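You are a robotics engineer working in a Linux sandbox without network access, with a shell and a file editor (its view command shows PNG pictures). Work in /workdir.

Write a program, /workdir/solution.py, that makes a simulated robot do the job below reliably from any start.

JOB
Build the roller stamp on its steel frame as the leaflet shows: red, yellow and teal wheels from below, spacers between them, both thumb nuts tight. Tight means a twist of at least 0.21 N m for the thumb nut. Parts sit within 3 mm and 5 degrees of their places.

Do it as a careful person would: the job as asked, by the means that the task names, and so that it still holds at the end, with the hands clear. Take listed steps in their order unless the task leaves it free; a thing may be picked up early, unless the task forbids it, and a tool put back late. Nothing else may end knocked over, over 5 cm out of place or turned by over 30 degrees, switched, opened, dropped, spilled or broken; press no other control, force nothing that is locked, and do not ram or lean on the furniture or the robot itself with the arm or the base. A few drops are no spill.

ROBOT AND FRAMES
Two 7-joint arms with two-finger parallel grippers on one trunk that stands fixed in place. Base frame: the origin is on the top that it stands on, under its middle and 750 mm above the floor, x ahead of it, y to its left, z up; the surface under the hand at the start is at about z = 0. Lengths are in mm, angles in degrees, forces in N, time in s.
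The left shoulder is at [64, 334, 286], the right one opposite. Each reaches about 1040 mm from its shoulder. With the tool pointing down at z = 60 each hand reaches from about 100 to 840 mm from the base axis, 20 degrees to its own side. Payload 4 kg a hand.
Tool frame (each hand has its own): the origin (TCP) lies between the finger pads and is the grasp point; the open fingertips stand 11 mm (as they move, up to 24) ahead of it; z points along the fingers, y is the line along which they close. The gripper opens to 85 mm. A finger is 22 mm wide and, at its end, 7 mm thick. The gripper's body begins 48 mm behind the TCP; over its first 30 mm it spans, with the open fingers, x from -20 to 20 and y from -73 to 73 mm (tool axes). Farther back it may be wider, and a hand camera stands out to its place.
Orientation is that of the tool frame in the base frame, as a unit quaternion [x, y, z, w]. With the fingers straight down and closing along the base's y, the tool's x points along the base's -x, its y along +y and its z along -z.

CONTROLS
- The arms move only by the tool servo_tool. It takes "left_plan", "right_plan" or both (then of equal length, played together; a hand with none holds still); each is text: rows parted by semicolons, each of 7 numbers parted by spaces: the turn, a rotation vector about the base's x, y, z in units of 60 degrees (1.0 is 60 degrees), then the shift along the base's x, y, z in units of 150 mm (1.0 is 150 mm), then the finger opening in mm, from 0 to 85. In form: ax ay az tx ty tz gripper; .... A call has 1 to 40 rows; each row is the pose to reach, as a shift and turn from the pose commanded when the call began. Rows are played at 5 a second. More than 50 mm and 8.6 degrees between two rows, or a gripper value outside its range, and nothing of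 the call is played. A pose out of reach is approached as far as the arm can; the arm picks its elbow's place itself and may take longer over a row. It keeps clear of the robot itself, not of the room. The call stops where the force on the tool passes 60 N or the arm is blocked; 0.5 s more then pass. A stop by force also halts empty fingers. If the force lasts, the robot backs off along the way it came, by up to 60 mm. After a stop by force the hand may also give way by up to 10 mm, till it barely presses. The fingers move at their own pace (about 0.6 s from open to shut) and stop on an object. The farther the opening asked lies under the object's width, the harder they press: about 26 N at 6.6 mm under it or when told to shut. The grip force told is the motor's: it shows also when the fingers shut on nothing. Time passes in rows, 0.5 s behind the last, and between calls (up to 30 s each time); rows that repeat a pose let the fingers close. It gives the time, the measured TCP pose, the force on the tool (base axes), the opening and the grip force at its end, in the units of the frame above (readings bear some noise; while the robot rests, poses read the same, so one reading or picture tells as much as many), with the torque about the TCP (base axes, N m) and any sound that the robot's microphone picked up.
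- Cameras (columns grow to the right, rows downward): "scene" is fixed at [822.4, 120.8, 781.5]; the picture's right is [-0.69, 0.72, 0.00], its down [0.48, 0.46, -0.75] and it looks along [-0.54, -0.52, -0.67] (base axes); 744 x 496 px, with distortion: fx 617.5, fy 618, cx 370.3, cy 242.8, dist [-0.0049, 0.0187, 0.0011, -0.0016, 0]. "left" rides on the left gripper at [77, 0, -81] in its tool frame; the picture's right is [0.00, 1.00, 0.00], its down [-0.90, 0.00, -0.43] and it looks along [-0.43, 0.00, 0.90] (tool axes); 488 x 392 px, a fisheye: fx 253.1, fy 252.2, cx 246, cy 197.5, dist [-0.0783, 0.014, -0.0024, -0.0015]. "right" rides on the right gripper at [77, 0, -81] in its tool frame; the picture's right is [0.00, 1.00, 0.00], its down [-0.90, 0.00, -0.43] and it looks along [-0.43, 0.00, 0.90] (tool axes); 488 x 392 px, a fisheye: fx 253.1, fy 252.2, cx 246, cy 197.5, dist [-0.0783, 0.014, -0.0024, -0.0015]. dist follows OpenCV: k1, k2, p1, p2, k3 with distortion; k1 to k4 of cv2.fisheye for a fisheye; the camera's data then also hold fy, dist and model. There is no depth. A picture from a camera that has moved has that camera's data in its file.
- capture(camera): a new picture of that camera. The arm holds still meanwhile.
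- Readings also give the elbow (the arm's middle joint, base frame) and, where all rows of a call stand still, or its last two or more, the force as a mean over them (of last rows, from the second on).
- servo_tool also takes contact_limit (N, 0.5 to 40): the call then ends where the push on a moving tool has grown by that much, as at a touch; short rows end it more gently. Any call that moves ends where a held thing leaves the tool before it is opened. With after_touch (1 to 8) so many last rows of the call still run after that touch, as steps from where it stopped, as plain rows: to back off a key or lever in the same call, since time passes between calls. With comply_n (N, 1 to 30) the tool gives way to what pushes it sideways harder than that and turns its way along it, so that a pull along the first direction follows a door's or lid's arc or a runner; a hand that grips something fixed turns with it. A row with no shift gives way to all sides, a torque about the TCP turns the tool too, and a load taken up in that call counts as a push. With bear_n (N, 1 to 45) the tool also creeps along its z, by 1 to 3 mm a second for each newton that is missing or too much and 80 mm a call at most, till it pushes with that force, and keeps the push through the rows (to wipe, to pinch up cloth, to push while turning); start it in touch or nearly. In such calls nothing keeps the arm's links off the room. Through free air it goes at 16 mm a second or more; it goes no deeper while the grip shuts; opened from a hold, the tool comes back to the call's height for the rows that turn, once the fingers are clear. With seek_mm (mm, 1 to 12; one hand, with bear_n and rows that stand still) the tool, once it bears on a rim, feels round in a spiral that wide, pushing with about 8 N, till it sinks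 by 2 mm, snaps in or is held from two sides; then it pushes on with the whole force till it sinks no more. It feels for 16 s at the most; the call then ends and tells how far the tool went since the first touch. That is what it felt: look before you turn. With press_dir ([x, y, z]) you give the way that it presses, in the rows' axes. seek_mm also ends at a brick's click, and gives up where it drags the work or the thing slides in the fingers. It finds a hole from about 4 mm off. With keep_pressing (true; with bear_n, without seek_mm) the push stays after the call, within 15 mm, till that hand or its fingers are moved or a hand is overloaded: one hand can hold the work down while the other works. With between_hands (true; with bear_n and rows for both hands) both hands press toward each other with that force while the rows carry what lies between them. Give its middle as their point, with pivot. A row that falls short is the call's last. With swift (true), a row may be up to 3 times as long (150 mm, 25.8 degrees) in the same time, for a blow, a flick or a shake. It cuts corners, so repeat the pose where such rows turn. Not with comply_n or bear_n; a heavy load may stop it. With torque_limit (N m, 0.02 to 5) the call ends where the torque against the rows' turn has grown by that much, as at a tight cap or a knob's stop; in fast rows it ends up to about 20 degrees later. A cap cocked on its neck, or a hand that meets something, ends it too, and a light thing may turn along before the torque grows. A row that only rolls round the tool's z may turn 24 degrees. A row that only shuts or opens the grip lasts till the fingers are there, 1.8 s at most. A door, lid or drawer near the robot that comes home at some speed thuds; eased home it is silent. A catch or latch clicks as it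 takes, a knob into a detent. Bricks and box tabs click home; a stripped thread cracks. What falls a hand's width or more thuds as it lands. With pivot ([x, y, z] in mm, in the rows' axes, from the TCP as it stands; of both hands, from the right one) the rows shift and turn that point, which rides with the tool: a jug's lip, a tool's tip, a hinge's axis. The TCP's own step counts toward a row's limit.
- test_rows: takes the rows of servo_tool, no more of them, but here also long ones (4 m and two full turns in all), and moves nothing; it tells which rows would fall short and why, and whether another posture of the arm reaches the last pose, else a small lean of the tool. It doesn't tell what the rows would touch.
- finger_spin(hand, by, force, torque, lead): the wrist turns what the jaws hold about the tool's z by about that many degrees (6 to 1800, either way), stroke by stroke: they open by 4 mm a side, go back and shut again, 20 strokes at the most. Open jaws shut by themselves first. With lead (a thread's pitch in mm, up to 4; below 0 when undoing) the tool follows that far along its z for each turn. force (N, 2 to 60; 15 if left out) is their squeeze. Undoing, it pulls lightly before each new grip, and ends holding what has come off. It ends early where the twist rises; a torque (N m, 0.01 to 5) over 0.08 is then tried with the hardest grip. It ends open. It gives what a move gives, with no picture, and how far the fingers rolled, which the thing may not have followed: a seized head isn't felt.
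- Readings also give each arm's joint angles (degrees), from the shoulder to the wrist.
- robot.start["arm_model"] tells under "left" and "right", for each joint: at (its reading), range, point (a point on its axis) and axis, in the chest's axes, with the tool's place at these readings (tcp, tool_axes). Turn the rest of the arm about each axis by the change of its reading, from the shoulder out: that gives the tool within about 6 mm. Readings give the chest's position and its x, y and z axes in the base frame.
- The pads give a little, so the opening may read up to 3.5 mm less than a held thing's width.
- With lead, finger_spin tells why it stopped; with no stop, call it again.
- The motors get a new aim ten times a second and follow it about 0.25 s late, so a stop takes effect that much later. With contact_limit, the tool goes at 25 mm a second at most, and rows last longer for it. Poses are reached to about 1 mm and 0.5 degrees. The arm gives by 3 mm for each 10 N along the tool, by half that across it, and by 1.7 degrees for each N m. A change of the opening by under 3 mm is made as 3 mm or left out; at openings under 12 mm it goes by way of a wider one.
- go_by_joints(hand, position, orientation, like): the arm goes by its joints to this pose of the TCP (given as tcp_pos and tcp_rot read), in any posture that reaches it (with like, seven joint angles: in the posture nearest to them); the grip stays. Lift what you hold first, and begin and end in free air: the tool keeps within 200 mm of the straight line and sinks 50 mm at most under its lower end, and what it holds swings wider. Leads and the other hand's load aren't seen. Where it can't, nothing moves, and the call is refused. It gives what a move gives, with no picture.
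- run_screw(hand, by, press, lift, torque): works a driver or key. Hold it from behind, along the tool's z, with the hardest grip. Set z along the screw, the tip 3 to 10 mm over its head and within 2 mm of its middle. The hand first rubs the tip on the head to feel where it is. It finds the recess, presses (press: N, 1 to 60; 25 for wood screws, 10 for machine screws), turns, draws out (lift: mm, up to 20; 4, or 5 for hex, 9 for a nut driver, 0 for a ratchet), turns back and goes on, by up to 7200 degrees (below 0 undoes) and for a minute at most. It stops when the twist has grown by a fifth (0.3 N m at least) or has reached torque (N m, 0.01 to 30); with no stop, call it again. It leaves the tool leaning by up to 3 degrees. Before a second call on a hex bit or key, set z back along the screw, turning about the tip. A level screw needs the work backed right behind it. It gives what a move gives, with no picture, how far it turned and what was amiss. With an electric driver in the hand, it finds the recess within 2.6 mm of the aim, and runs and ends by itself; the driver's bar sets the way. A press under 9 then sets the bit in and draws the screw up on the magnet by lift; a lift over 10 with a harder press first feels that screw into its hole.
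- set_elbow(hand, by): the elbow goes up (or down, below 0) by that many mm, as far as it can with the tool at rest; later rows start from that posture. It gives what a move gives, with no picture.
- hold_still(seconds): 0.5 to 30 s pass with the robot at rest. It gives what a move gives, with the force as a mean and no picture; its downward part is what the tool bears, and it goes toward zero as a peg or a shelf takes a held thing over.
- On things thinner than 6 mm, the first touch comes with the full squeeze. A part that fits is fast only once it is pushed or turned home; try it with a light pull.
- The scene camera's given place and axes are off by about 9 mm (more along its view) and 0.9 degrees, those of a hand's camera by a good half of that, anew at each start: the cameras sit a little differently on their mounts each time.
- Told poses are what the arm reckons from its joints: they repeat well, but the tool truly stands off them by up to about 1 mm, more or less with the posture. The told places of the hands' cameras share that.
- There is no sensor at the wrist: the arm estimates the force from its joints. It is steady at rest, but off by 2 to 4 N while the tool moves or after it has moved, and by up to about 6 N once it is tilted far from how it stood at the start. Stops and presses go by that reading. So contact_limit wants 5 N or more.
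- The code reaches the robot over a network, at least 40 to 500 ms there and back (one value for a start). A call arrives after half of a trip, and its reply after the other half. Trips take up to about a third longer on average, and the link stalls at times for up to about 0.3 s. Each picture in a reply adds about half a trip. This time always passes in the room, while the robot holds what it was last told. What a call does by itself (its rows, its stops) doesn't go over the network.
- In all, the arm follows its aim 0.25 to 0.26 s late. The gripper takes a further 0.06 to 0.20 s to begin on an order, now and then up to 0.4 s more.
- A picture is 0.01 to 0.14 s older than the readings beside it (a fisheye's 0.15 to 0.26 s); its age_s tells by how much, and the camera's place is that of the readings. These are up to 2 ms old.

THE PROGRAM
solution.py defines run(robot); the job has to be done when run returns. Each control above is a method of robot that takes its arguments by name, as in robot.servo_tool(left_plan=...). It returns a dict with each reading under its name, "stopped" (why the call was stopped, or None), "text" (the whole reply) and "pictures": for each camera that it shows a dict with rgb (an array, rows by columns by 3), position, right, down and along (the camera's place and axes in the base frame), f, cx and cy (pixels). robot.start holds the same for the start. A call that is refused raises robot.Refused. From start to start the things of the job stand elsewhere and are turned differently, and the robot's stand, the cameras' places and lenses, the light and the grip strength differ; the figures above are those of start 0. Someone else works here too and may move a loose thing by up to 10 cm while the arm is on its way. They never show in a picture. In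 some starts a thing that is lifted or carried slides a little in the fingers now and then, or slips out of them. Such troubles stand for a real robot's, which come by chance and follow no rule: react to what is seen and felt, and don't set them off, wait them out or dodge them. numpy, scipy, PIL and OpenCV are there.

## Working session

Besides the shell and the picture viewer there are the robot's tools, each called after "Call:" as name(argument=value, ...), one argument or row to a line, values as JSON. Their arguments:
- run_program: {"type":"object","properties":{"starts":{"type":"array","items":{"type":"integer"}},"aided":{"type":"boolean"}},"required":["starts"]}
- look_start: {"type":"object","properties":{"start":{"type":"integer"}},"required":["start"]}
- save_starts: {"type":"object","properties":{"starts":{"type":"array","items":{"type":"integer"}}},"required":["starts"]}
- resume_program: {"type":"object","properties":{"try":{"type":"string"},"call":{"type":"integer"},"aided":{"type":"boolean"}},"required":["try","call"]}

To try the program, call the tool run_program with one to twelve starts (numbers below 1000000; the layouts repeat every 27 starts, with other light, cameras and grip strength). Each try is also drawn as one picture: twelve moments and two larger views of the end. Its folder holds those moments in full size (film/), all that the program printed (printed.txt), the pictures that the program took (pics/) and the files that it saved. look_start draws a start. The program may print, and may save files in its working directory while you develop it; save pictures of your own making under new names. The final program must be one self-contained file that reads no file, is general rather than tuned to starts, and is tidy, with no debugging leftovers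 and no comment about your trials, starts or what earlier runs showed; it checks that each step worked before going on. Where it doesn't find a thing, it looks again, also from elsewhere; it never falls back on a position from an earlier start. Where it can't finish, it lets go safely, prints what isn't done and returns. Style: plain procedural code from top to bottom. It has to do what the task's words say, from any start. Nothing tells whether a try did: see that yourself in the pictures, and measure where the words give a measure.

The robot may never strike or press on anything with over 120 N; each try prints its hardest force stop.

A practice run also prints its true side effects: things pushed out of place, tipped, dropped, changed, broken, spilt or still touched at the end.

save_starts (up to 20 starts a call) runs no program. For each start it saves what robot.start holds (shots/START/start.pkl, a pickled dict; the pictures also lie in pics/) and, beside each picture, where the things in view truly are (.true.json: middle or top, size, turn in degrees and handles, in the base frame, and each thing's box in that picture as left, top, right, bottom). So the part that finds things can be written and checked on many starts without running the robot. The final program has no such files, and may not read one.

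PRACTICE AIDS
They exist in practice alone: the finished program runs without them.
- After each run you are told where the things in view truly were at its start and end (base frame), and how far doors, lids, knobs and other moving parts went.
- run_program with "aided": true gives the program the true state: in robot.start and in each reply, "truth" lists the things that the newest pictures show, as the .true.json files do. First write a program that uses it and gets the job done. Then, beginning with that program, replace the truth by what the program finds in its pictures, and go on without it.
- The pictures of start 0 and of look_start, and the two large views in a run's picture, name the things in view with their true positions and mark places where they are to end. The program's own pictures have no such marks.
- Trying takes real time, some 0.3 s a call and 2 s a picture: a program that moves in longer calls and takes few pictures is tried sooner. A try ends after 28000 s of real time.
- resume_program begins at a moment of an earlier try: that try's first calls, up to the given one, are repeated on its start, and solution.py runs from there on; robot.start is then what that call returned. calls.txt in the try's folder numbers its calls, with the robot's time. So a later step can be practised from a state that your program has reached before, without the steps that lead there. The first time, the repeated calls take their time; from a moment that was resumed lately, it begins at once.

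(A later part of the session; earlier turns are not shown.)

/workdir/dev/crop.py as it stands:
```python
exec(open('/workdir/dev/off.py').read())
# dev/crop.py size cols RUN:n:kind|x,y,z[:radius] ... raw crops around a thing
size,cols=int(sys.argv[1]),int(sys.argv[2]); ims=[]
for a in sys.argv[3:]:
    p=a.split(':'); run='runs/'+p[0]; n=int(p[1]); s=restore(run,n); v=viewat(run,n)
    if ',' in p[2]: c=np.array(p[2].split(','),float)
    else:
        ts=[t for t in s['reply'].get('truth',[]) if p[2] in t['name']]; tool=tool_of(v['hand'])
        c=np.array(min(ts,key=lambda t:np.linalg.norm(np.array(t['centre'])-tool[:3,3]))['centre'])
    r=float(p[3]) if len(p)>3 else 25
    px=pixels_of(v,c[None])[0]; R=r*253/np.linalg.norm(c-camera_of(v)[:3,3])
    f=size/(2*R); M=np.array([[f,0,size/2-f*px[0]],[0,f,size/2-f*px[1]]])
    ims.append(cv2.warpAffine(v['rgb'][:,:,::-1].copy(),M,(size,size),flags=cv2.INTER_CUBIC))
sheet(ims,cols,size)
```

Call:
run_program(
  starts=[66,67,68,69,70,71,72,73,74,75,76,77],
  aided=true,
)

```text
start 66: the program ran to its end; ended at 425 s after 135 calls; force stops 0; side effects: none; picture: runs/030_start66/film.png
truly, at the start (base frame, mm): roller frame middle [183.0, -345.0, 39.0], turned 81.0 degrees; red pattern wheel middle [265.0, -587.0, 14.0], turned -9.0 degrees; yellow pattern wheel middle [187.0, -695.0, 14.0], turned 66.0 degrees; teal pattern wheel middle [284.0, -698.0, 14.0], turned -166.0 degrees; spacer middle [359.0, -703.0, 13.0], turned -145.0 degrees; spacer middle [355.0, -652.0, 13.0], turned -140.0 degrees; ink roller middle [351.0, -567.0, 35.0], turned -84.0 degrees; roller handle middle [141.0, -232.0, 14.0], turned -175.0 degrees; cheek plate middle [160.0, -84.0, 20.0], turned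 87.0 degrees; thumb nut middle [325.0, -132.0, 15.0], turned -93.0 degrees; thumb nut middle [324.0, -37.0, 15.0], turned 67.0 degrees; wheel board middle [270.0, -637.0, 4.0], turned 96.0 degrees; blue pattern wheel middle [177.0, -596.0, 14.0], turned 16.0 degrees; leaflet middle [-103.0, -670.0, 133.0], turned 89.0 degrees; handle board middle [239.0, -88.0, 9.0], turned 87.0 degrees
truly, at the end (base frame, mm): roller frame middle [258.0, -363.0, 14.0], turned 81.0 degrees; red pattern wheel middle [265.0, -587.0, 14.0], turned -9.0 degrees; yellow pattern wheel middle [187.0, -695.0, 14.0], turned 66.0 degrees; teal pattern wheel middle [284.0, -698.0, 14.0], turned -166.0 degrees; spacer middle [359.0, -703.0, 13.0], turned -145.0 degrees; spacer middle [355.0, -652.0, 13.0], turned -140.0 degrees; ink roller middle [351.0, -567.0, 35.0], turned -84.0 degrees; roller handle middle [141.0, -232.0, 14.0], turned -175.0 degrees; cheek plate middle [160.0, -84.0, 20.0], turned 87.0 degrees; thumb nut middle [325.0, -132.0, 15.0], turned -93.0 degrees; thumb nut middle [324.0, -37.0, 15.0], turned 67.0 degrees; wheel board middle [270.0, -637.0, 4.0], turned 96.0 degrees; blue pattern wheel middle [177.0, -596.0, 14.0], turned 16.0 degrees; leaflet middle [-103.0, -670.0, 133.0], turned 89.0 degrees; napkin middle [159.0, 188.0, 20.0], its own corners [[187.0, 268.0, 0.0], [286.0, 162.0, 0.0], [122.0, 57.0, 0.0], [19.0, 144.0, 0.0]], 36% lying open
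Giving up, as there is no frame to be seen. Not done:

start 67: the program ran to its end; ended at 3250 s after 1462 calls; force stops 0; side effects: none; picture: runs/030_start67/film.png
truly, at the start (base frame, mm): roller frame middle [197.0, -385.0, 39.0], turned 112.0 degrees; red pattern wheel middle [186.0, -549.0, 14.0], turned -12.0 degrees; yellow pattern wheel middle [105.0, -654.0, 14.0], turned 63.0 degrees; teal pattern wheel middle [193.0, -649.0, 14.0], turned 13.0 degrees; spacer middle [281.0, -661.0, 13.0], turned -87.0 degrees; spacer middle [288.0, -616.0, 13.0], turned -76.0 degrees; ink roller middle [274.0, -532.0, 35.0], turned -87.0 degrees; roller handle middle [94.0, -40.0, 27.0], turned 89.0 degrees; cheek plate middle [182.0, -138.0, 20.0], turned 99.0 degrees; thumb nut middle [354.0, -152.0, 15.0], turned -81.0 degrees; thumb nut middle [342.0, -73.0, 15.0], turned -81.0 degrees; handle board middle [261.0, -126.0, 9.0], turned 99.0 degrees; blue pattern wheel middle [99.0, -554.0, 14.0], turned 13.0 degrees; leaflet middle [-179.0, -592.0, 133.0], turned 89.0 degrees; wheel board middle [190.0, -599.0, 4.0], turned 93.0 degrees
truly, at the end (base frame, mm): roller frame middle [327.0, -338.0, 39.0], turned 90.0 degrees; red pattern wheel middle [328.0, -392.0, 11.0], turned 76.0 degrees; yellow pattern wheel middle [327.0, -392.0, 32.0], turned 133.0 degrees; teal pattern wheel middle [327.0, -392.0, 53.0], turned 59.0 degrees; ink roller middle [327.0, -351.0, 32.0], turned 125.0 degrees; roller handle middle [326.0, -257.0, 32.0], turned 90.0 degrees; cheek plate middle [328.0, -338.0, 62.0], turned 90.0 degrees; thumb nut middle [327.0, -280.0, 80.0], turned 174.0 degrees; thumb nut middle [408.0, -79.0, 7.0], turned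 -33.0 degrees; square printing block middle [300.0, 425.0, 23.0], turned -86.0 degrees; violet fabric ink bottle middle [230.0, 428.0, 31.0], turned 80.0 degrees; wheel board middle [190.0, -599.0, 4.0], turned 93.0 degrees; round printing block middle [160.0, 430.0, 23.0], turned -90.0 degrees; blue pattern wheel middle [99.0, -554.0, 14.0], turned 13.0 degrees; green fabric ink bottle middle [92.0, 425.0, 31.0], turned 80.0 degrees; napkin middle [159.0, 188.0, 20.0], its own corners [[187.0, 268.0, 0.0], [286.0, 163.0, 0.0], [124.0, 55.0, 0.0], [19.0, 144.0, 0.0]], 37% lying open
Giving up, as it keeps going wrong. Not done:

start 68: the program ran to its end; ended at 1543 s after 759 calls; force stops 0; side effects: none; picture: runs/030_start68/film.png
truly, at the start (base frame, mm): roller frame middle [229.0, -320.0, 39.0], turned -33.0 degrees; red pattern wheel middle [229.0, -539.0, 14.0], turned -24.0 degrees; yellow pattern wheel middle [126.0, -623.0, 14.0], turned 51.0 degrees; teal pattern wheel middle [213.0, -637.0, 14.0], turned 1.0 degrees; spacer middle [297.0, -669.0, 13.0], turned -99.0 degrees; spacer middle [307.0, -608.0, 13.0], turned -99.0 degrees; ink roller middle [318.0, -541.0, 35.0], turned -99.0 degrees; roller handle middle [210.0, -159.0, 35.0], turned 57.0 degrees; cheek plate middle [119.0, -78.0, 20.0], turned 91.0 degrees; thumb nut middle [288.0, -115.0, 15.0], turned -89.0 degrees; thumb nut middle [287.0, -35.0, 15.0], turned -89.0 degrees; handle board middle [199.0, -77.0, 9.0], turned 91.0 degrees; wheel board middle [221.0, -588.0, 4.0], turned 81.0 degrees; blue pattern wheel middle [142.0, -524.0, 14.0], turned 1.0 degrees; napkin middle [159.0, 188.0, 20.0], its own corners [[187.0, 268.0, 0.0], [286.0, 162.0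, 0.0], [122.0, 57.0, 0.0], [19.0, 144.0, 0.0]], 36% lying open; leaflet middle [-121.0, -673.0, 133.0], turned 80.0 degrees
truly, at the end (base frame, mm): roller frame middle [326.0, -341.0, 39.0], turned 87.0 degrees; red pattern wheel middle [322.0, -395.0, 11.0], turned 79.0 degrees; yellow pattern wheel middle [322.0, -395.0, 32.0], turned -157.0 degrees; teal pattern wheel middle [322.0, -395.0, 53.0], turned -123.0 degrees; ink roller middle [324.0, -355.0, 32.0], turned 4.0 degrees; roller handle middle [330.0, -260.0, 32.0], turned 87.0 degrees; cheek plate middle [325.0, -341.0, 62.0], turned 87.0 degrees; thumb nut middle [328.0, -283.0, 80.0], turned -18.0 degrees; thumb nut middle [323.0, -395.0, 80.0], turned -25.0 degrees; wheel board middle [221.0, -588.0, 4.0], turned 81.0 degrees; blue pattern wheel middle [142.0, -524.0, 14.0], turned 1.0 degrees; napkin middle [159.0, 188.0, 20.0], its own corners [[187.0, 268.0, 0.0], [286.0, 162.0, 0.0], [122.0, 57.0, 0.0], [19.0, 144.0, 0.0]], 36% lying open; leaflet middle [-121.0, -673.0, 133.0], turned 80.0 degrees
The roller stamp is built and both thumb nuts are tight.

start 69: the program ran to its end; ended at 1482 s after 855 calls; force stops 0; side effects: roller nut2 on the floor; picture: runs/030_start69/film.png
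truly, at the start (base frame, mm): roller frame middle [173.0, -344.0, 39.0], turned 71.0 degrees; red pattern wheel middle [203.0, -609.0, 14.0], turned -8.0 degrees; yellow pattern wheel middle [127.0, -718.0, 14.0], turned 67.0 degrees; teal pattern wheel middle [214.0, -708.0, 14.0], turned 17.0 degrees; spacer middle [311.0, -694.0, 13.0], turned 179.0 degrees; spacer middle [296.0, -655.0, 13.0], turned -83.0 degrees; ink roller middle [302.0, -594.0, 35.0], turned -173.0 degrees; roller handle middle [311.0, -245.0, 14.0], turned -15.0 degrees; cheek plate middle [177.0, -95.0, 20.0], turned 92.0 degrees; thumb nut middle [347.0, -129.0, 15.0], turned -88.0 degrees; thumb nut middle [344.0, -49.0, 15.0], turned -88.0 degrees; wheel board middle [208.0, -659.0, 4.0], turned 97.0 degrees; blue pattern wheel middle [115.0, -619.0, 14.0], turned 17.0 degrees; leaflet middle [-102.0, -607.0, 133.0], turned 91.0 degrees; handle board middle [257.0, -92.0, 9.0], turned 92.0 degrees
truly, at the end (base frame, mm): roller frame middle [327.0, -394.0, 39.0], turned 91.0 degrees; red pattern wheel middle [327.0, -448.0, 11.0], turned -34.0 degrees; yellow pattern wheel middle [328.0, -447.0, 32.0], turned 150.0 degrees; teal pattern wheel middle [328.0, -448.0, 53.0], turned 95.0 degrees; roller handle middle [327.0, -313.0, 32.0], turned 90.0 degrees; cheek plate middle [326.0, -393.0, 62.0], turned 91.0 degrees; thumb nut middle [326.0, -336.0, 80.0], turned -100.0 degrees; wheel board middle [208.0, -659.0, 4.0], turned 97.0 degrees; blue pattern wheel middle [115.0, -619.0, 14.0], turned 17.0 degrees; napkin middle [159.0, 188.0, 20.0], its own corners [[187.0, 268.0, 0.0], [286.0, 162.0, 0.0], [122.0, 57.0, 0.0], [19.0, 144.0, 0.0]], 36% lying open; leaflet middle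 [-102.0, -607.0, 133.0], turned 91.0 degrees
Giving up, as there is no thumb nut to be seen. Not done:

start 70: the program ran to its end; ended at 2151 s after 915 calls; force stops 0; side effects: none; picture: runs/030_start70/film.png
truly, at the start (base frame, mm): roller frame middle [243.0, -330.0, 39.0], turned 135.0 degrees; red pattern wheel middle [219.0, -511.0, 14.0], turned -20.0 degrees; yellow pattern wheel middle [123.0, -603.0, 14.0], turned 55.0 degrees; teal pattern wheel middle [210.0, -610.0, 14.0], turned 5.0 degrees; spacer middle [296.0, -636.0, 13.0], turned -95.0 degrees; spacer middle [302.0, -574.0, 13.0], turned -95.0 degrees; ink roller middle [308.0, -507.0, 35.0], turned -95.0 degrees; roller handle middle [318.0, -223.0, 14.0], turned 2.0 degrees; cheek plate middle [186.0, -88.0, 20.0], turned 95.0 degrees; thumb nut middle [357.0, -113.0, 15.0], turned -85.0 degrees; thumb nut middle [349.0, -44.0, 15.0], turned -111.0 degrees; wheel board middle [215.0, -561.0, 4.0], turned 85.0 degrees; handle board middle [266.0, -81.0, 9.0], turned 95.0 degrees; blue pattern wheel middle [132.0, -503.0, 14.0], turned 5.0 degrees
truly, at the end (base frame, mm): roller frame middle [324.0, -370.0, 39.0], turned 91.0 degrees; red pattern wheel middle [325.0, -424.0, 11.0], turned -95.0 degrees; yellow pattern wheel middle [325.0, -424.0, 32.0], turned -179.0 degrees; teal pattern wheel middle [325.0, -424.0, 53.0], turned -135.0 degrees; ink roller middle [324.0, -384.0, 32.0], turned 9.0 degrees; roller handle middle [323.0, -290.0, 32.0], turned 91.0 degrees; cheek plate middle [324.0, -370.0, 62.0], turned 91.0 degrees; thumb nut middle [294.0, -102.0, 15.0], turned -112.0 degrees; thumb nut middle [349.0, -43.0, 15.0], turned -111.0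 degrees; ink dauber middle [367.0, 430.0, 26.0], turned -90.0 degrees; square printing block middle [300.0, 425.0, 23.0], turned -86.0 degrees; wheel board middle [215.0, -561.0, 4.0], turned 85.0 degrees; blue pattern wheel middle [132.0, -503.0, 14.0], turned 5.0 degrees; napkin middle [159.0, 188.0, 20.0], its own corners [[187.0, 268.0, 0.0], [286.0, 162.0, 0.0], [122.0, 57.0, 0.0], [19.0, 144.0, 0.0]], 36% lying open; leaflet middle [-135.0, -580.0, 133.0], turned 93.0 degrees
Giving up, as it keeps going wrong. Not done:

start 71: the program ran to its end; ended at 2323 s after 1057 calls; force stops 0; side effects: none; picture: runs/030_start71/film.png
truly, at the start (base frame, mm): roller frame middle [156.0, -363.0, 39.0], turned 88.0 degrees; red pattern wheel middle [252.0, -519.0, 14.0], turned -14.0 degrees; yellow pattern wheel middle [147.0, -628.0, 14.0], turned -54.0 degrees; teal pattern wheel middle [255.0, -619.0, 14.0], turned 11.0 degrees; spacer middle [343.0, -635.0, 13.0], turned -89.0 degrees; spacer middle [342.0, -573.0, 13.0], turned -89.0 degrees; ink roller middle [358.0, -494.0, 35.0], turned 19.0 degrees; roller handle middle [165.0, -162.0, 35.0], turned -90.0 degrees; cheek plate middle [107.0, -132.0, 20.0], turned 90.0 degrees; thumb nut middle [275.0, -172.0, 15.0], turned -90.0 degrees; thumb nut middle [287.0, -85.0, 15.0], turned 167.0 degrees; wheel board middle [254.0, -569.0, 4.0], turned 91.0 degrees; blue pattern wheel middle [164.0, -521.0, 14.0], turned 11.0 degrees
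truly, at the end (base frame, mm): roller frame middle [324.0, -362.0, 39.0], turned 89.0 degrees; red pattern wheel middle [323.0, -416.0, 11.0], turned 118.0 degrees; yellow pattern wheel middle [323.0, -416.0, 32.0], turned -153.0 degrees; teal pattern wheel middle [323.0, -416.0, 53.0], turned 101.0 degrees; roller handle middle [325.0, -280.0, 32.0], turned 89.0 degrees; cheek plate middle [324.0, -361.0, 62.0], turned 89.0 degrees; thumb nut middle [315.0, -172.0, 15.0], turned -87.0 degrees; thumb nut middle [287.0, -85.0, 15.0], turned 167.0 degrees; square printing block middle [300.0, 425.0, 23.0], turned -86.0 degrees; violet fabric ink bottle middle [230.0, 428.0, 31.0], turned 80.0 degrees; wheel board middle [254.0, -569.0, 4.0], turned 91.0 degrees; blue pattern wheel middle [164.0, -521.0, 14.0], turned 11.0 degrees; round printing block middle [160.0, 430.0, 23.0], turned -90.0 degrees; green fabric ink bottle middle [92.0, 425.0, 31.0], turned 80.0 degrees; napkin middle [159.0, 188.0, 20.0], its own corners [[187.0, 268.0, 0.0], [286.0, 162.0, 0.0], [122.0, 57.0, 0.0], [19.0, 144.0, 0.0]], 36% lying open; leaflet middle [-110.0, -687.0, 133.0], turned 100.0 degrees
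Giving up, as it keeps going wrong. Not done:

start 72: the program ran to its end; ended at 2455 s after 1033 calls; force stops 0; side effects: none; picture: runs/030_start72/film.png
truly, at the start (base frame, mm): roller frame middle [212.0, -355.0, 39.0], turned 79.0 degrees; red pattern wheel middle [250.0, -606.0, 14.0], turned -4.0 degrees; yellow pattern wheel middle [184.0, -722.0, 14.0], turned 71.0 degrees; teal pattern wheel middle [271.0, -718.0, 14.0], turned -95.0 degrees; spacer middle [360.0, -705.0, 13.0], turned -79.0 degrees; spacer middle [348.0, -644.0, 13.0], turned -79.0 degrees; ink roller middle [316.0, -568.0, 35.0], turned -24.0 degrees; roller handle middle [332.0, -202.0, 35.0], turned 23.0 degrees; cheek plate middle [162.0, -139.0, 20.0], turned 103.0 degrees; thumb nut middle [335.0, -139.0, 15.0], turned -77.0 degrees; thumb nut middle [316.0, -61.0, 15.0], turned -77.0 degrees; blue pattern wheel middle [164.0, -624.0, 14.0], turned 21.0 degrees; wheel board middle [260.0, -655.0, 4.0], turned 101.0 degrees; leaflet middle [-126.0, -677.0, 133.0], turned 92.0 degrees; handle board middle [240.0, -120.0, 9.0], turned 103.0 degrees
truly, at the end (base frame, mm): roller frame middle [326.0, -388.0, 39.0], turned 91.0 degrees; red pattern wheel middle [327.0, -442.0, 11.0], turned 126.0 degrees; yellow pattern wheel middle [327.0, -442.0, 32.0], turned -77.0 degrees; teal pattern wheel middle [326.0, -442.0, 53.0], turned -117.0 degrees; ink roller middle [326.0, -402.0, 32.0], turned -98.0 degrees; roller handle middle [326.0, -306.0, 32.0], turned 90.0 degrees; cheek plate middle [326.0, -389.0, 62.0], turned 90.0 degrees; thumb nut middle [326.0, -330.0, 80.0], turned -92.0 degrees; thumb nut middle [429.0, -214.0, 7.0], turned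 -76.0 degrees; wheel board middle [260.0, -655.0, 4.0], turned 101.0 degrees; blue pattern wheel middle [164.0, -624.0, 14.0], turned 21.0 degrees; napkin middle [159.0, 188.0, 20.0], its own corners [[187.0, 268.0, 0.0], [286.0, 162.0, 0.0], [122.0, 57.0, 0.0], [19.0, 144.0, 0.0]], 36% lying open; leaflet middle [-126.0, -677.0, 133.0], turned 92.0 degrees
Giving up, as it keeps going wrong. Not done:

start 73: the program ran to its end; ended at 1415 s after 738 calls; force stops 0; side effects: none; picture: runs/030_start73/film.png
truly, at the start (base frame, mm): roller frame middle [220.0, -349.0, 39.0], turned 96.0 degrees; red pattern wheel middle [242.0, -577.0, 14.0], turned -9.0 degrees; yellow pattern wheel middle [112.0, -654.0, 14.0], turned 45.0 degrees; teal pattern wheel middle [197.0, -677.0, 14.0], turned -5.0 degrees; spacer middle [263.0, -718.0, 13.0], turned 25.0 degrees; spacer middle [294.0, -656.0, 13.0], turned -105.0 degrees; ink roller middle [311.0, -590.0, 35.0], turned -105.0 degrees; roller handle middle [218.0, -66.0, 35.0], turned 80.0 degrees; cheek plate middle [145.0, -89.0, 20.0], turned 80.0 degrees; thumb nut middle [303.0, -158.0, 15.0], turned -100.0 degrees; thumb nut middle [317.0, -80.0, 15.0], turned -100.0 degrees; leaflet middle [-106.0, -665.0, 133.0], turned 94.0 degrees; wheel board middle [210.0, -628.0, 4.0], turned 75.0 degrees; blue pattern wheel middle [138.0, -558.0, 14.0], turned -5.0 degrees; handle board middle [223.0, -103.0, 9.0], turned 80.0 degrees
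truly, at the end (base frame, mm): roller frame middle [325.0, -352.0, 39.0], turned 90.0 degrees; red pattern wheel middle [325.0, -406.0, 11.0], turned -155.0 degrees; yellow pattern wheel middle [325.0, -405.0, 32.0], turned 147.0 degrees; teal pattern wheel middle [325.0, -406.0, 53.0], turned 117.0 degrees; ink roller middle [324.0, -366.0, 32.0], turned 112.0 degrees; roller handle middle [324.0, -271.0, 32.0], turned 90.0 degrees; cheek plate middle [324.0, -352.0, 62.0], turned 90.0 degrees; thumb nut middle [324.0, -294.0, 80.0], turned -138.0 degrees; thumb nut middle [325.0, -406.0, 80.0], turned -52.0 degrees; wheel board middle [210.0, -628.0, 4.0], turned 75.0 degrees; blue pattern wheel middle [138.0, -558.0, 14.0], turned -5.0 degrees; napkin middle [159.0, 188.0, 20.0], its own corners [[187.0, 268.0, 0.0], [286.0, 162.0, 0.0], [122.0, 57.0, 0.0], [19.0, 144.0, 0.0]], 36% lying open; leaflet middle [-106.0, -665.0, 133.0], turned 94.0 degrees
The roller stamp is built and both thumb nuts are tight.

start 74: the program ran to its end; ended at 1574 s after 817 calls; force stops 0; side effects: none; picture: runs/030_start74/film.png
truly, at the start (base frame, mm): roller frame middle [204.0, -368.0, 39.0], turned 96.0 degrees; red pattern wheel middle [197.0, -578.0, 14.0], turned -8.0 degrees; yellow pattern wheel middle [138.0, -701.0, 14.0], turned 10.0 degrees; teal pattern wheel middle [208.0, -677.0, 14.0], turned 17.0 degrees; spacer middle [298.0, -685.0, 13.0], turned -83.0 degrees; spacer middle [296.0, -641.0, 13.0], turned 58.0 degrees; ink roller middle [283.0, -556.0, 35.0], turned -83.0 degrees; roller handle middle [239.0, -116.0, 35.0], turned 102.0 degrees; cheek plate middle [156.0, -133.0, 20.0], turned 102.0 degrees; thumb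 nut middle [328.0, -136.0, 15.0], turned -78.0 degrees; thumb nut middle [325.0, -46.0, 15.0], turned 168.0 degrees; wheel board middle [203.0, -627.0, 4.0], turned 97.0 degrees; blue pattern wheel middle [110.0, -588.0, 14.0], turned 17.0 degrees; leaflet middle [-112.0, -695.0, 133.0], turned 75.0 degrees; handle board middle [234.0, -116.0, 9.0], turned 102.0 degrees
truly, at the end (base frame, mm): roller frame middle [326.0, -361.0, 39.0], turned 90.0 degrees; red pattern wheel middle [326.0, -415.0, 11.0], turned 78.0 degrees; yellow pattern wheel middle [326.0, -415.0, 32.0], turned -136.0 degrees; teal pattern wheel middle [326.0, -415.0, 53.0], turned -77.0 degrees; ink roller middle [326.0, -374.0, 32.0], turned -2.0 degrees; roller handle middle [325.0, -279.0, 32.0], turned 92.0 degrees; cheek plate middle [327.0, -361.0, 62.0], turned 90.0 degrees; thumb nut middle [327.0, -303.0, 80.0], turned -128.0 degrees; thumb nut middle [344.0, -277.0, 14.0], turned 90.0 degrees; wheel board middle [203.0, -627.0, 4.0], turned 97.0 degrees; blue pattern wheel middle [110.0, -588.0, 14.0], turned 17.0 degrees; napkin middle [159.0, 188.0, 20.0], its own corners [[187.0, 268.0, 0.0], [286.0, 162.0, 0.0], [122.0, 57.0, 0.0], [19.0, 144.0, 0.0]], 36% lying open; leaflet middle [-112.0, -695.0, 133.0], turned 75.0 degrees
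Giving up, as there is no thumb nut to be seen. Not done:

start 75: the program ran to its end; ended at 2309 s after 1086 calls; force stops 0; side effects: none; picture: runs/030_start75/film.png
truly, at the start (base frame, mm): roller frame middle [205.0, -375.0, 39.0], turned 108.0 degrees; red pattern wheel middle [178.0, -613.0, 14.0], turned 3.0 degrees; yellow pattern wheel middle [126.0, -735.0, 14.0], turned 78.0 degrees; teal pattern wheel middle [209.0, -708.0, 14.0], turned 28.0 degrees; spacer middle [299.0, -697.0, 13.0], turned -72.0 degrees; spacer middle [282.0, -651.0, 13.0], turned -135.0 degrees; ink roller middle [258.0, -574.0, 35.0], turned -72.0 degrees; roller handle middle [319.0, -243.0, 14.0], turned -176.0 degrees; cheek plate middle [139.0, -113.0, 20.0], turned 97.0 degrees; thumb nut middle [311.0, -132.0, 15.0], turned -83.0 degrees; thumb nut middle [285.0, -55.0, 15.0], turned -25.0 degrees; leaflet middle [-141.0, -609.0, 133.0], turned 86.0 degrees; blue pattern wheel middle [95.0, -640.0, 14.0], turned 28.0 degrees; wheel board middle [194.0, -660.0, 4.0], turned 108.0 degrees; handle board middle [219.0, -103.0, 9.0], turned 97.0 degrees
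truly, at the end (base frame, mm): roller frame middle [325.0, -345.0, 39.0], turned 91.0 degrees; red pattern wheel middle [326.0, -399.0, 11.0], turned 26.0 degrees; yellow pattern wheel middle [325.0, -399.0, 32.0], turned 130.0 degrees; teal pattern wheel middle [326.0, -399.0, 53.0], turned -13.0 degrees; ink roller middle [325.0, -359.0, 32.0], turned -82.0 degrees; roller handle middle [324.0, -264.0, 32.0], turned 91.0 degrees; cheek plate middle [325.0, -345.0, 62.0], turned 91.0 degrees; thumb nut middle [255.0, -156.0, 15.0], turned 8.0 degrees; thumb nut middle [285.0, -55.0, 15.0], turned -25.0 degrees; wheel board middle [194.0, -660.0, 4.0], turned 108.0 degrees; blue pattern wheel middle [95.0, -640.0, 14.0], turned 28.0 degrees; napkin middle [159.0, 188.0, 20.0], its own corners [[187.0, 268.0, 0.0], [286.0, 162.0, 0.0], [122.0, 57.0, 0.0], [19.0, 144.0, 0.0]], 36% lying open; leaflet middle [-141.0, -609.0, 133.0], turned 86.0 degrees
Giving up, as it keeps going wrong. Not done:

start 76: the program ran to its end; ended at 2508 s after 1058 calls; force stops 0; side effects: none; picture: runs/030_start76/film.png
truly, at the start (base frame, mm): roller frame middle [197.0, -348.0, 39.0], turned 83.0 degrees; red pattern wheel middle [186.0, -543.0, 14.0], turned 63.0 degrees; yellow pattern wheel middle [99.0, -629.0, 14.0], turned 58.0 degrees; teal pattern wheel middle [176.0, -646.0, 14.0], turned -95.0 degrees; spacer middle [274.0, -653.0, 13.0], turned -92.0 degrees; spacer middle [276.0, -591.0, 13.0], turned -92.0 degrees; ink roller middle [278.0, -523.0, 35.0], turned -92.0 degrees; roller handle middle [185.0, -185.0, 35.0], turned 94.0 degrees; cheek plate middle [128.0, -142.0, 20.0], turned 88.0 degrees; thumb nut middle [274.0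, -194.0, 15.0], turned -73.0 degrees; thumb nut middle [298.0, -108.0, 15.0], turned -92.0 degrees; leaflet middle [-135.0, -670.0, 133.0], turned 82.0 degrees; blue pattern wheel middle [102.0, -529.0, 14.0], turned 8.0 degrees; wheel board middle [188.0, -582.0, 4.0], turned 88.0 degrees
truly, at the end (base frame, mm): roller frame middle [327.0, -342.0, 39.0], turned 79.0 degrees; red pattern wheel middle [317.0, -396.0, 11.0], turned -157.0 degrees; yellow pattern wheel middle [317.0, -395.0, 32.0], turned 174.0 degrees; teal pattern wheel middle [316.0, -395.0, 53.0], turned 29.0 degrees; ink roller middle [324.0, -356.0, 32.0], turned 32.0 degrees; roller handle middle [343.0, -264.0, 32.0], turned 79.0 degrees; cheek plate middle [327.0, -343.0, 62.0], turned 79.0 degrees; thumb nut middle [297.0, -74.0, 15.0], turned -89.0 degrees; thumb nut middle [338.0, -286.0, 80.0], turned -134.0 degrees; wheel board middle [188.0, -582.0, 4.0], turned 88.0 degrees; blue pattern wheel middle [102.0, -529.0, 14.0], turned 8.0 degrees; green fabric ink bottle middle [92.0, 425.0, 31.0], turned 80.0 degrees; napkin middle [159.0, 188.0, 20.0], its own corners [[187.0, 268.0, 0.0], [286.0, 162.0, 0.0], [122.0, 57.0, 0.0], [19.0, 144.0, 0.0]], 36% lying open; leaflet middle [-135.0, -670.0, 133.0], turned 82.0 degrees
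Giving up, as it keeps going wrong. Not done:

start 77: the program ran to its end; ended at 1742 s after 868 calls; force stops 0; side effects: roller nut2 on the floor; picture: runs/030_start77/film.png
truly, at the start (base frame, mm): roller frame middle [243.0, -344.0, 39.0], turned 74.0 degrees; red pattern wheel middle [209.0, -584.0, 14.0], turned -6.0 degrees; yellow pattern wheel middle [138.0, -697.0, 14.0], turned 69.0 degrees; teal pattern wheel middle [225.0, -683.0, 14.0], turned 19.0 degrees; spacer middle [310.0, -666.0, 13.0], turned 80.0 degrees; spacer middle [305.0, -626.0, 13.0], turned -81.0 degrees; ink roller middle [294.0, -558.0, 35.0], turned -81.0 degrees; roller handle middle [244.0, -174.0, 35.0], turned 74.0 degrees; cheek plate middle [168.0, -81.0, 20.0], turned 75.0 degrees; thumb nut middle [320.0, -164.0, 15.0], turned -105.0 degrees; thumb nut middle [340.0, -87.0, 15.0], turned -105.0 degrees; wheel board middle [217.0, -634.0, 4.0], turned 99.0 degrees; blue pattern wheel middle [122.0, -599.0, 14.0], turned 19.0 degrees; leaflet middle [-142.0, -654.0, 133.0], turned 84.0 degrees; handle board middle [245.0, -102.0, 9.0], turned 75.0 degrees
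truly, at the end (base frame, mm): roller frame middle [323.0, -357.0, 39.0], turned 89.0 degrees; red pattern wheel middle [323.0, -410.0, 11.0], turned -84.0 degrees; yellow pattern wheel middle [322.0, -411.0, 32.0], turned -82.0 degrees; teal pattern wheel middle [323.0, -410.0, 53.0], turned 145.0 degrees; ink roller middle [323.0, -370.0, 32.0], turned 22.0 degrees; roller handle middle [326.0, -277.0, 32.0], turned 87.0 degrees; cheek plate middle [324.0, -357.0, 62.0], turned 89.0 degrees; thumb nut middle [324.0, -299.0, 80.0], turned -6.0 degrees; thumb nut middle [921.0, 263.0, -743.0], turned 155.0 degrees; ink dauber middle [367.0, 430.0, 26.0], turned -90.0 degrees; square printing block middle [300.0, 425.0, 23.0], turned -86.0 degrees; wheel board middle [217.0, -634.0, 4.0], turned 99.0 degrees; violet fabric ink bottle middle [230.0, 428.0, 31.0], turned 80.0 degrees; blue pattern wheel middle [122.0, -599.0, 14.0], turned 19.0 degrees; round printing block middle [160.0, 430.0, 23.0], turned -90.0 degrees; green fabric ink bottle middle [92.0, 425.0, 31.0], turned 80.0 degrees
Giving up, as there is no thumb nut to be seen. Not done:
```

```bash
cd /workdir; dev/ev 030_start{66,67,68,69,70,71,72,73,74,75,76,77} | cut -c1-1100
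```

```text
66 | 39:DROP0(frameL); 63:tumbled tilt 84.2 q 0.00; 63:SURVEY ['frame']; 87:tumbled tilt 75.0 q 0.21; 87:SURVEY ['frame']; 134:GAVE UP there is no frame to be seen; real 655 cpu 132
67 | 40:put frameL; 41:DROP1(frameL); 71:put frameR; 73:slid frameR 3.4/2.5/4°; 97:DROP1(redR); 116:!the red wheel unseen(redR); 172:DROP2(spacerR); 184:tumbled tilt 90.0 q 0.63; 184:spacerR cost6.4; 192:!the spacer unseen(spacerR); 202:spacerR cost6.8; 219:put spacerR; 221:slid spacerR 0.6/-2.2/0°; 237:ERR spacer [3.1 0.6 1. ]; 244:put spacerR(spacerR); ..450:DROP1(tealR); 462:tumbled tilt 2.0 q 0.56; 480:put tealR; 489:!the teal wheel did not stay where it was put(tealR); 520:SURVEY []; 525:!the teal wheel unseen(tealR); 539:!the teal wheel unseen(tealR); 585:ERR teal [ 16.9  49.6 -28. ]; 585:replan tealR; 585:PUSH; 657:ERR teal [ 10.7  39.7 -20. ]; 657:replan tealR; 690:put tealR(tealR); 781:DROP0(rollerR); 836:put handleL; 837:DROP1(handleL); 867:put handleR; 928:DROP1(plateL); 943:PUSH; 988:ERR frame [-3.5 38.  -0. ]; 1007:put plateR; 1036:!the cheek plate or the frame is not to be seen(plateR); 1036:put plateR; 1076:SURVEY []; .1189:DROP0(nutR); 1201:nutL cost8.6; 1208:replan nutL; 1215:replan nutR; 1215:nutL cost8.6; 1222:replan nutL; 1229:replan nutR; 1460:GAVE UP it keeps go
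68 | 42:put frameL; 44:slid frameL 1.4/0.0/0°; .....372:DROP0(rollerR); 399:put rollerR; ...645:DROP3(nutR); 659:nutR cost13.2; 672:!the fingers missed the thumb nut(nutR); 683:nutR cost13.2; 697:put nutR; 720:put nutR; real 1335 cpu 179
69 | 39:put handleL; 40:DROP1(handleL); 69:put frameL(redR); ....409:DROP2(rollerR); 423:rollerR cost6.5; 440:put rollerR; 496:put handleL(handleL); 526:put handleL; 529:slid handleL -1.9/-0.0/-0°(handleR)(plateR); ..770:DROP3(nutR); 784:tumbled tilt 79.1 q 0.16; 807:tumbled tilt 2.0 q 0.00; 807:SURVEY ['thumb nut']; 830:SURVEY ['thumb nut']; 854:GAVE UP there is no thumb nut to be seen; real 1533 cpu 224
70 | 35:DROP0(handleR); 68:put frameL; 96:DROP1(redR); 145:replan spacerR; ....415:DROP2(rollerR); 443:put rollerR; 504:DROP0(handleL); 534:put handleL; 536:slid handleL -1.6/0.0/-0°; 555:put handleL; .668:DROP0(nutR); 682:nutL cost8.9; 688:replan nutL; 694:replan nutR; 694:nutL cost8.9; 700:replan nutL; 707:replan nutR; 914:GAVE UP it keeps going wrong; real 3821 cpu 990
71 | 39:put frameR; ...248:DROP0(spacerR)(tealR); .403:DROP1(rollerR); 417:rollerR cost8.3; 434:put rollerR; 459:put rollerR; 518:DROP1(handleR); 547:put handleR; 612:DROP2(plateL); 627:plateR cost7.3; 644:put plateR(plateR); 679:PUSH; 714:put plateL(nutR); 782:nutL cost9.1; 789:replan nutL; 796:replan nutR; 796:nutL cost9.1; 803:replan nutL; 810:replan nutR; 1055:GAVE UP it keeps going wrong; real 3565 cpu 865
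72 | 42:put handleL; 43:DROP1(handleL); 73:put frameL; ..220:DROP2(yellowR); 238:ERR yellow [ 3.   0.3 -3. ]; 241:!the yellow wheel unseen(yellowR); 269:put yellowL; ..453:DROP0(rollerR); 480:put rollerR; .607:DROP1(plateL); 637:put plateR; 679:ERR cheek [2.7 0.3 2.1]; .770:DROP1(nutR); 781:nutL cost8.9; 787:replan nutL; 795:replan nutR; 795:nutL cost8.9; 802:replan nutL; 809:replan nutR; 1031:GAVE UP it keeps going wrong; real 3737 cpu 923
73 | 41:put frameL; .130:DROP3(spacerR); 141:tumbled tilt 90.0 q 0.82; 141:spacerR cost6.5; 147:!the spacer unseen(spacerR); 158:spacerR cost6.7; 175:put spacerR; 178:GRIPERR [ 0.2  1.3 -5.5]; ...415:DROP0(rollerR); 435:!the ink roller unseen(rollerR); 461:put rollerR; 463:GRIPERR [ 0.  -1.1  3.1]; ....real 1705 cpu 285
74 | 41:put frameL; ...196:DROP2(yellowR); 207:tumbled tilt 88.8 q 0.76; 225:put yellowL; 255:slid yellowL 0.9/-0.0/0°; 255:GRIPERR [0.3 1.4 3.4]; ....548:DROP2(plateL); 563:PUSH; 594:put plateR(plateR); .735:DROP1(nutR); 746:tumbled tilt 5.8 q 0.00; 769:SURVEY ['thumb nut']; 792:SURVEY ['thumb nut']; 816:GAVE UP there is no thumb nut to be seen; real 1755 cpu 273
75 | 43:put handleR; 44:DROP1(handleR); 70:put handleR; 98:put frameL; ..246:DROP3(yellowR); 259:tumbled tilt 88.6 q 0.70; 273:put yellowR; 294:!the yellow wheel unseen(yellowR); 309:ERR yellow [2.2 1.  2.1]; 314:!the yellow wheel unseen(yellowR); 329:ERR yellow [2.2 1.4 2.2]; 396:put yellowR; ..576:DROP0(rollerR); 631:put handleL; 632:DROP1(handleL); 685:put handleL; 746:DROP0(plateR); 778:put plateR(nutR); 858:DROP0(nutR); 870:nutL cost9.3; 876:replan nutL; 881:replan nutL; 881:nutL cost9.3; 1084:GAVE UP it keeps going wrong; real 3858 cpu 1038
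76 | 42:put frameL; ....311:DROP2(tealR); 338:put tealL; ..517:DROP3(plateL); 532:PUSH; 562:put plateR; 616:DROP1(nutL); 629:nutR cost13.9; 646:!the right arm was stopped(nutR); 659:nutR cost14.8; 674:!the fingers missed the thumb nut(nutR); 687:nutL cost11.1; 706:put nutL; 768:put nutL; 769:DROP1(nutL); 783:nutL cost9.6; 790:replan nutL; 797:replan nutR; 804:replan nutL; 812:replan nutR; 1056:GAVE UP it keeps going wrong; real 3709 cpu 909
77 | 42:put frameL; 44:slid frameL 1.6/-0.0/0°; 69:DROP3(redR); 84:tumbled tilt 90.0 q 0.60; 101:put redR; 120:!the red wheel unseen(redR); 136:!the red wheel unseen(redR); 162:put redR; .279:DROP1(yellowR); 290:tumbled tilt 22.7 q 0.78; 305:put yellowR; 358:DROP0(spacerR)(spacerR); .497:DROP2(rollerR); 511:rollerR cost6.0; 526:put rollerR; .642:DROP1(plateR); 675:put nutL; .741:DROP1(nutR); 752:nutR cost14.2; 757:!the thumb nut unseen(nutR); 819:SURVEY ['thumb nut']; 843:SURVEY ['thumb nut']; 866:GAVE UP there is no thumb nut to be seen; real 2014 cpu 345
```

```bash
cd /workdir && dev/lg 030_start70 668 710 200; dev/lg 030_start77 741 760 200; dev/lg 030_start76 616 690 200 | grep -v "follow True"; python3 dev/crop.py 220 6 030_start70:688:294,-102,15:25 030_start70:694:294,-102,15:25 030_start74:742:344,-277,14:60 030_start74:744:344,-277,14:60 030_start74:746:344,-277,14:60 030_start66:63:258,-363,14:90
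```

```text
 668 1074 . right {} [357.4, -111.2, 121.4] F [1.7, 0.1, -1.0] w 29.3 head pan, tilt: [-45.8, 60.1]
 668 1076 took True 29.3 [-0.6 0.8 -0.7]
 668 1076 DROP thumb nut 0 [358. -112. 104.]
 669 1076 . right {} [357.3, -111.2, 121.2] F [1.6, 0.1, -0.5] w 34.1 head pan, tilt: [-45.8, 60.1]
 670 1076 . right {} [357.3, -111.2, 121.2] F [1.6, 0.0, -0.5] w 0.0 head pan, tilt: [-45.8, 60.1]
 670 1078 PRINT Trying again: a part slipped out of the fingers
 671 1078 . right {} [357.3, -111.2, 121.2] F [1.6, 0.0, -0.4] w 12.0 head pan, tilt: [-45.8, 60.1]
 671 1079 AROUND [357. -111. 121.]
 672 1079 . right {} [357.7, -111.3, 160.6] F [1.3, 0.9, 0.4] w 12.0 head pan, tilt: [-45.8, 60.1]
 673 1080 . right {} [357.4, -111.6, 250.0] F [1.5, 0.4, 0.7] w 12.0 head pan, tilt: [-45.8, 60.1]
 674 1081 . go_by_joints right {'position': [250.0, -730.0, 260.0], 'orientation': [0.766044443118978, -0.6427876096865394, -4.690669376351366e-17, -3.9359389436709925e-17], 'like': [np.float64(-64.59
 675 1085 . right {} [249.7, -730.2, 259.6] F [1.3, 0.5, 0.8] w 84.7 head pan, tilt: [-45.8, 60.1]
 676 1087 . right {} [450.5, -287.1, 186.4] F [1.0, -0.1, 0.6] w 84.7 head pan, tilt: [-45.8, 60.1]
 677 1092 . right {} [356.2, -109.8, 153.5] F [1.9, 0.0, 1.2] w 84.7 head pan, tilt: [-45.8, 60.1]
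 679 1095 . right {} [358.5, -110.7, 154.3] F [0.9, 0.9, 0.6] w 84.7 head pan, tilt: [-45.8, 60.1]
 681 1099 . right {} [357.7, -112.9, 153.8] F [1.3, -1.2, 0.1] w 84.7 head pan, tilt: [-45.8, 60.1]
 682 1104 missing []
 682 1104 slow move_aside 27
 682 1104 TAKE thumb nut left cost 8.86 grip 1.60 w 29 pick [-38. 530. -14. -43. 61. 322.] place [-35. 554. -52. -47. 71. 146.] at [294. -112. 23.]
 683 1104 . right {} [250.1, -730.3, 260.4] F [0.6, -0.2, 0.5] w 84.7 head pan, tilt: [-45.8, 60.1]
 684 1139 . left {} [400.0, 399.5, 250.0] F [0.3, 0.3, -1.4] w 47.3 head pan, tilt: [-45.8, 60.1]
 687 1140 . left {} [304.9, -96.6, 119.2] F [1.9, 4.0, -1.9] w 47.3 head pan, tilt: [-45.8, 60.1]
 688 1146 follow True 1 thumb nut [295.8 -101.5 15. ] yaw 75.0 q 0.80 m 0.83 n 58 ERR [1.8 0.5 0. ] tilt 0/180
 688 1146 took False 47.3 
 688 1146 TAKE thumb nut right cost 0.00 grip 0.00 w 29 pick [44. 328. 57. -0. 19. 284.] place [4. 265. 122. 0. 27. 123.] at [324. -313. 80.]
 689 1146 . left {} [399.9, 400.3, 250.0] F [2.2, 1.2, -0.1] w 47.3 head pan, tilt: [-45.8, 60.1]
 690 1151 . right {} [250.3, -730.2, 260.5] F [0.6, -0.2, 0.4] w 46.8 head pan, tilt: [-45.8, 60.1]
 693 1152 . right {} [295.3, -102.0, 117.4] F [2.0, 0.2, 0.5] w 46.8 head pan, tilt: [-45.8, 60.1]
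 694 1158 follow True 1 thumb nut [294.4 -101.4 15. ] yaw 135.0 q 0.77 m 0.74 n 91 ERR [0.4 0.6 0. ] tilt 0/180
 694 1158 took False 46.8 
 694 1158 slow move_aside 33
 694 1158 TAKE thumb nut left cost 8.86 grip 1.60 w 29 pick [-38. 529. -14. -43. 61. 322.] place [-35. 554. -52. -47. 71. 146.] at [294. -112. 23.]
 695 1158 . right {} [250.3, -729.3, 259.9] F [3.0, -0.2, -0.6] w 46.8 head pan, tilt: [-45.8, 60.1]
 696 1193 . left {} [399.9, 400.3, 250.0] F [2.1, 1.2, -0.1] w 47.3 head pan, tilt: [-45.8, 60.1]
 699 1194 . left {} [304.8, -95.0, 119.6] F [1.4, 3.1, -2.3] w 47.3 head pan, tilt: [-45.8, 60.1]
 700 1200 follow True 1 thumb nut [295.9 -101.6 15. ] yaw -75.0 q 0.83 m 0.83 n 58 ERR [1.9 0.4 -0. ] tilt 0/180
 700 1200 took False 47.3 
 700 1200 TAKE thumb nut right cost 0.00 grip 0.00 w 29 pick [44. 328. 57. -0. 19. 119.] place [4. 265. 122. 0. 27. 123.] at [324. -313. 80.]
 701 1200 . left {} [400.3, 400.3, 249.8] F [2.0, 2.5, -1.2] w 47.3 head pan, tilt: [-45.8, 60.1]
 702 1206 . right {} [250.3, -729.3, 259.8] F [3.0, -0.3, -0.7] w 46.8 head pan, tilt: [-45.8, 60.1]
 705 1207 . right {} [345.5, -142.9, 132.0] F [1.9, 0.3, 0.6] w 46.8 head pan, tilt: [-45.8, 60.1]
 706 1213 . right {} [296.6, -101.9, 116.8] F [2.1, 0.4, 1.7] w 46.8 head pan, tilt: [-45.8, 60.1]
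 707 1214 follow True 1 thumb nut [294.9 -102.3 15. ] yaw 75.0 q 0.76 m 0.73 n 91 ERR [0.9 -0.3 -0. ] tilt 0/180
 707 1214 took False 46.8 
 707 1214 slow move_aside 43
 707 1214 TAKE thumb nut left cost 8.85 grip 1.60 w 29 pick [-38. 530. -14. -43. 61. 322.] place [-35. 554. -52. -47. 71. 146.] at [294. -112. 23.]
 708 1214 . right {} [315.4, -679.2, 245.9] F [0.5, 0.7, 0.4] w 46.8 head pan, tilt: [-45.8, 60.1]
 709 1250 . right {} [250.0, -729.0, 259.7] F [2.1, 0.2, -0.4] w 46.8 head pan, tilt: [-45.8, 60.1]
 710 1251 . left {} [400.2, 400.2, 249.5] F [2.0, 2.1, -0.7] w 47.3 head pan, tilt: [-45.8, 60.1]
 741 1393 . right {} [315.1, -241.8, 121.6] F [0.5, 0.6, -0.2] w 32.8 heard: thud
 741 1396 DROP thumb nut 1 [316. -242. 103.]
 743 1399 PRINT Trying again: a part slipped out of the fingers
 744 1400 AROUND [315. -242. 122.]
 752 1418 tumbled thumb nut [271. -64.9 16. ] yaw -102.0 tilt 6.6 q 0.00 m 0.42 n 162 LEANS ERR [1. -1.9 1. ] tilt 7/0
 752 1418 missing []
 752 1418 slow look_around 9
 752 1418 slow move_aside 12
 752 1418 TAKE thumb nut right cost 14.24 grip 4.10 w 29 pick [-52. 424. 12. 23. 51. 198.] place [-89. 576. -106. 50. 81. 31.] at [318. -760. 15.]
 757 1445 follow False 1 thumb nut [318.2 -499.1 7. ] yaw 90.6 q 0.41 m 0.40 n 51 ERR [48.2 -436.1 -8. ]
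 757 1445 PRINT Trying again: the thumb nut is not to be seen where it was
 757 1445 AROUND [319. -510. 120.]
 616 1010 DROP thumb nut 1 [304. -269. 103.]
 618 1012 PRINT Trying again: a part slipped out of the fingers
 619 1013 AROUND [304. -270. 121.]
 629 1037 missing []
 629 1037 slow move_aside 26
 629 1037 TAKE thumb nut right cost 13.86 grip 5.10 w 29 pick [60. 322. -39. -45. 46. 179.] place [-85. 388. -36. 43. 55. 32.] at [270. -544. 23.]
 639 1080 . right {'cl': 8} [278.2, -261.5, 68.6] F [-1.5, 0.5, 0.0] w 47.3 touch 12
 646 1090 . right {} [277.7, -260.9, 28.5] F [-1.8, 1.2, 1.6] w 0.0 stopped in row 1 (right hand): the held thing left the tool; the commanded pose is now the 
 646 1092 PRINT Trying again: the right arm was stopped
 648 1094 AROUND [278. -261. 28.]
 651 1097 . go_by_joints right {'position': [250.0, -730.0, 260.0], 'orientation': [0.766044443118978, -0.6427876096865394, -4.690669376351366e-17, -3.9359389436709925e-17], 'like': [np.float64(-64.59
 659 1120 missing []
 659 1120 slow move_aside 23
 659 1120 TAKE thumb nut right cost 14.79 grip 5.10 w 29 pick [66. 267. -39. -63. 40. 193.] place [-85. 388. -36. 43. 55. 32.] at [270. -544. 23.]
 667 1158 . right {'cl': 8} [277.0, -274.5, 71.7] F [-2.5, 0.3, -0.9] w 46.9 touch 12
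 674 1169 PRINT Trying again: the fingers missed the thumb nut
 676 1172 AROUND [277. -274. 29.]
 679 1175 . go_by_joints right {'position': [250.0, -730.0, 260.0], 'orientation': [0.766044443118978, -0.6427876096865394, -4.690669376351366e-17, -3.9359389436709925e-17], 'like': [np.float64(-64.59
 687 1197 missing []
 687 1197 slow move_aside 11
 687 1197 TAKE thumb nut left cost 11.09 grip 2.00 w 29 pick [-81. 555. 9. 48. 31. 270.] place [-101. 573. -100. 41. 86. 26.] at [198. -88. 23.]
```

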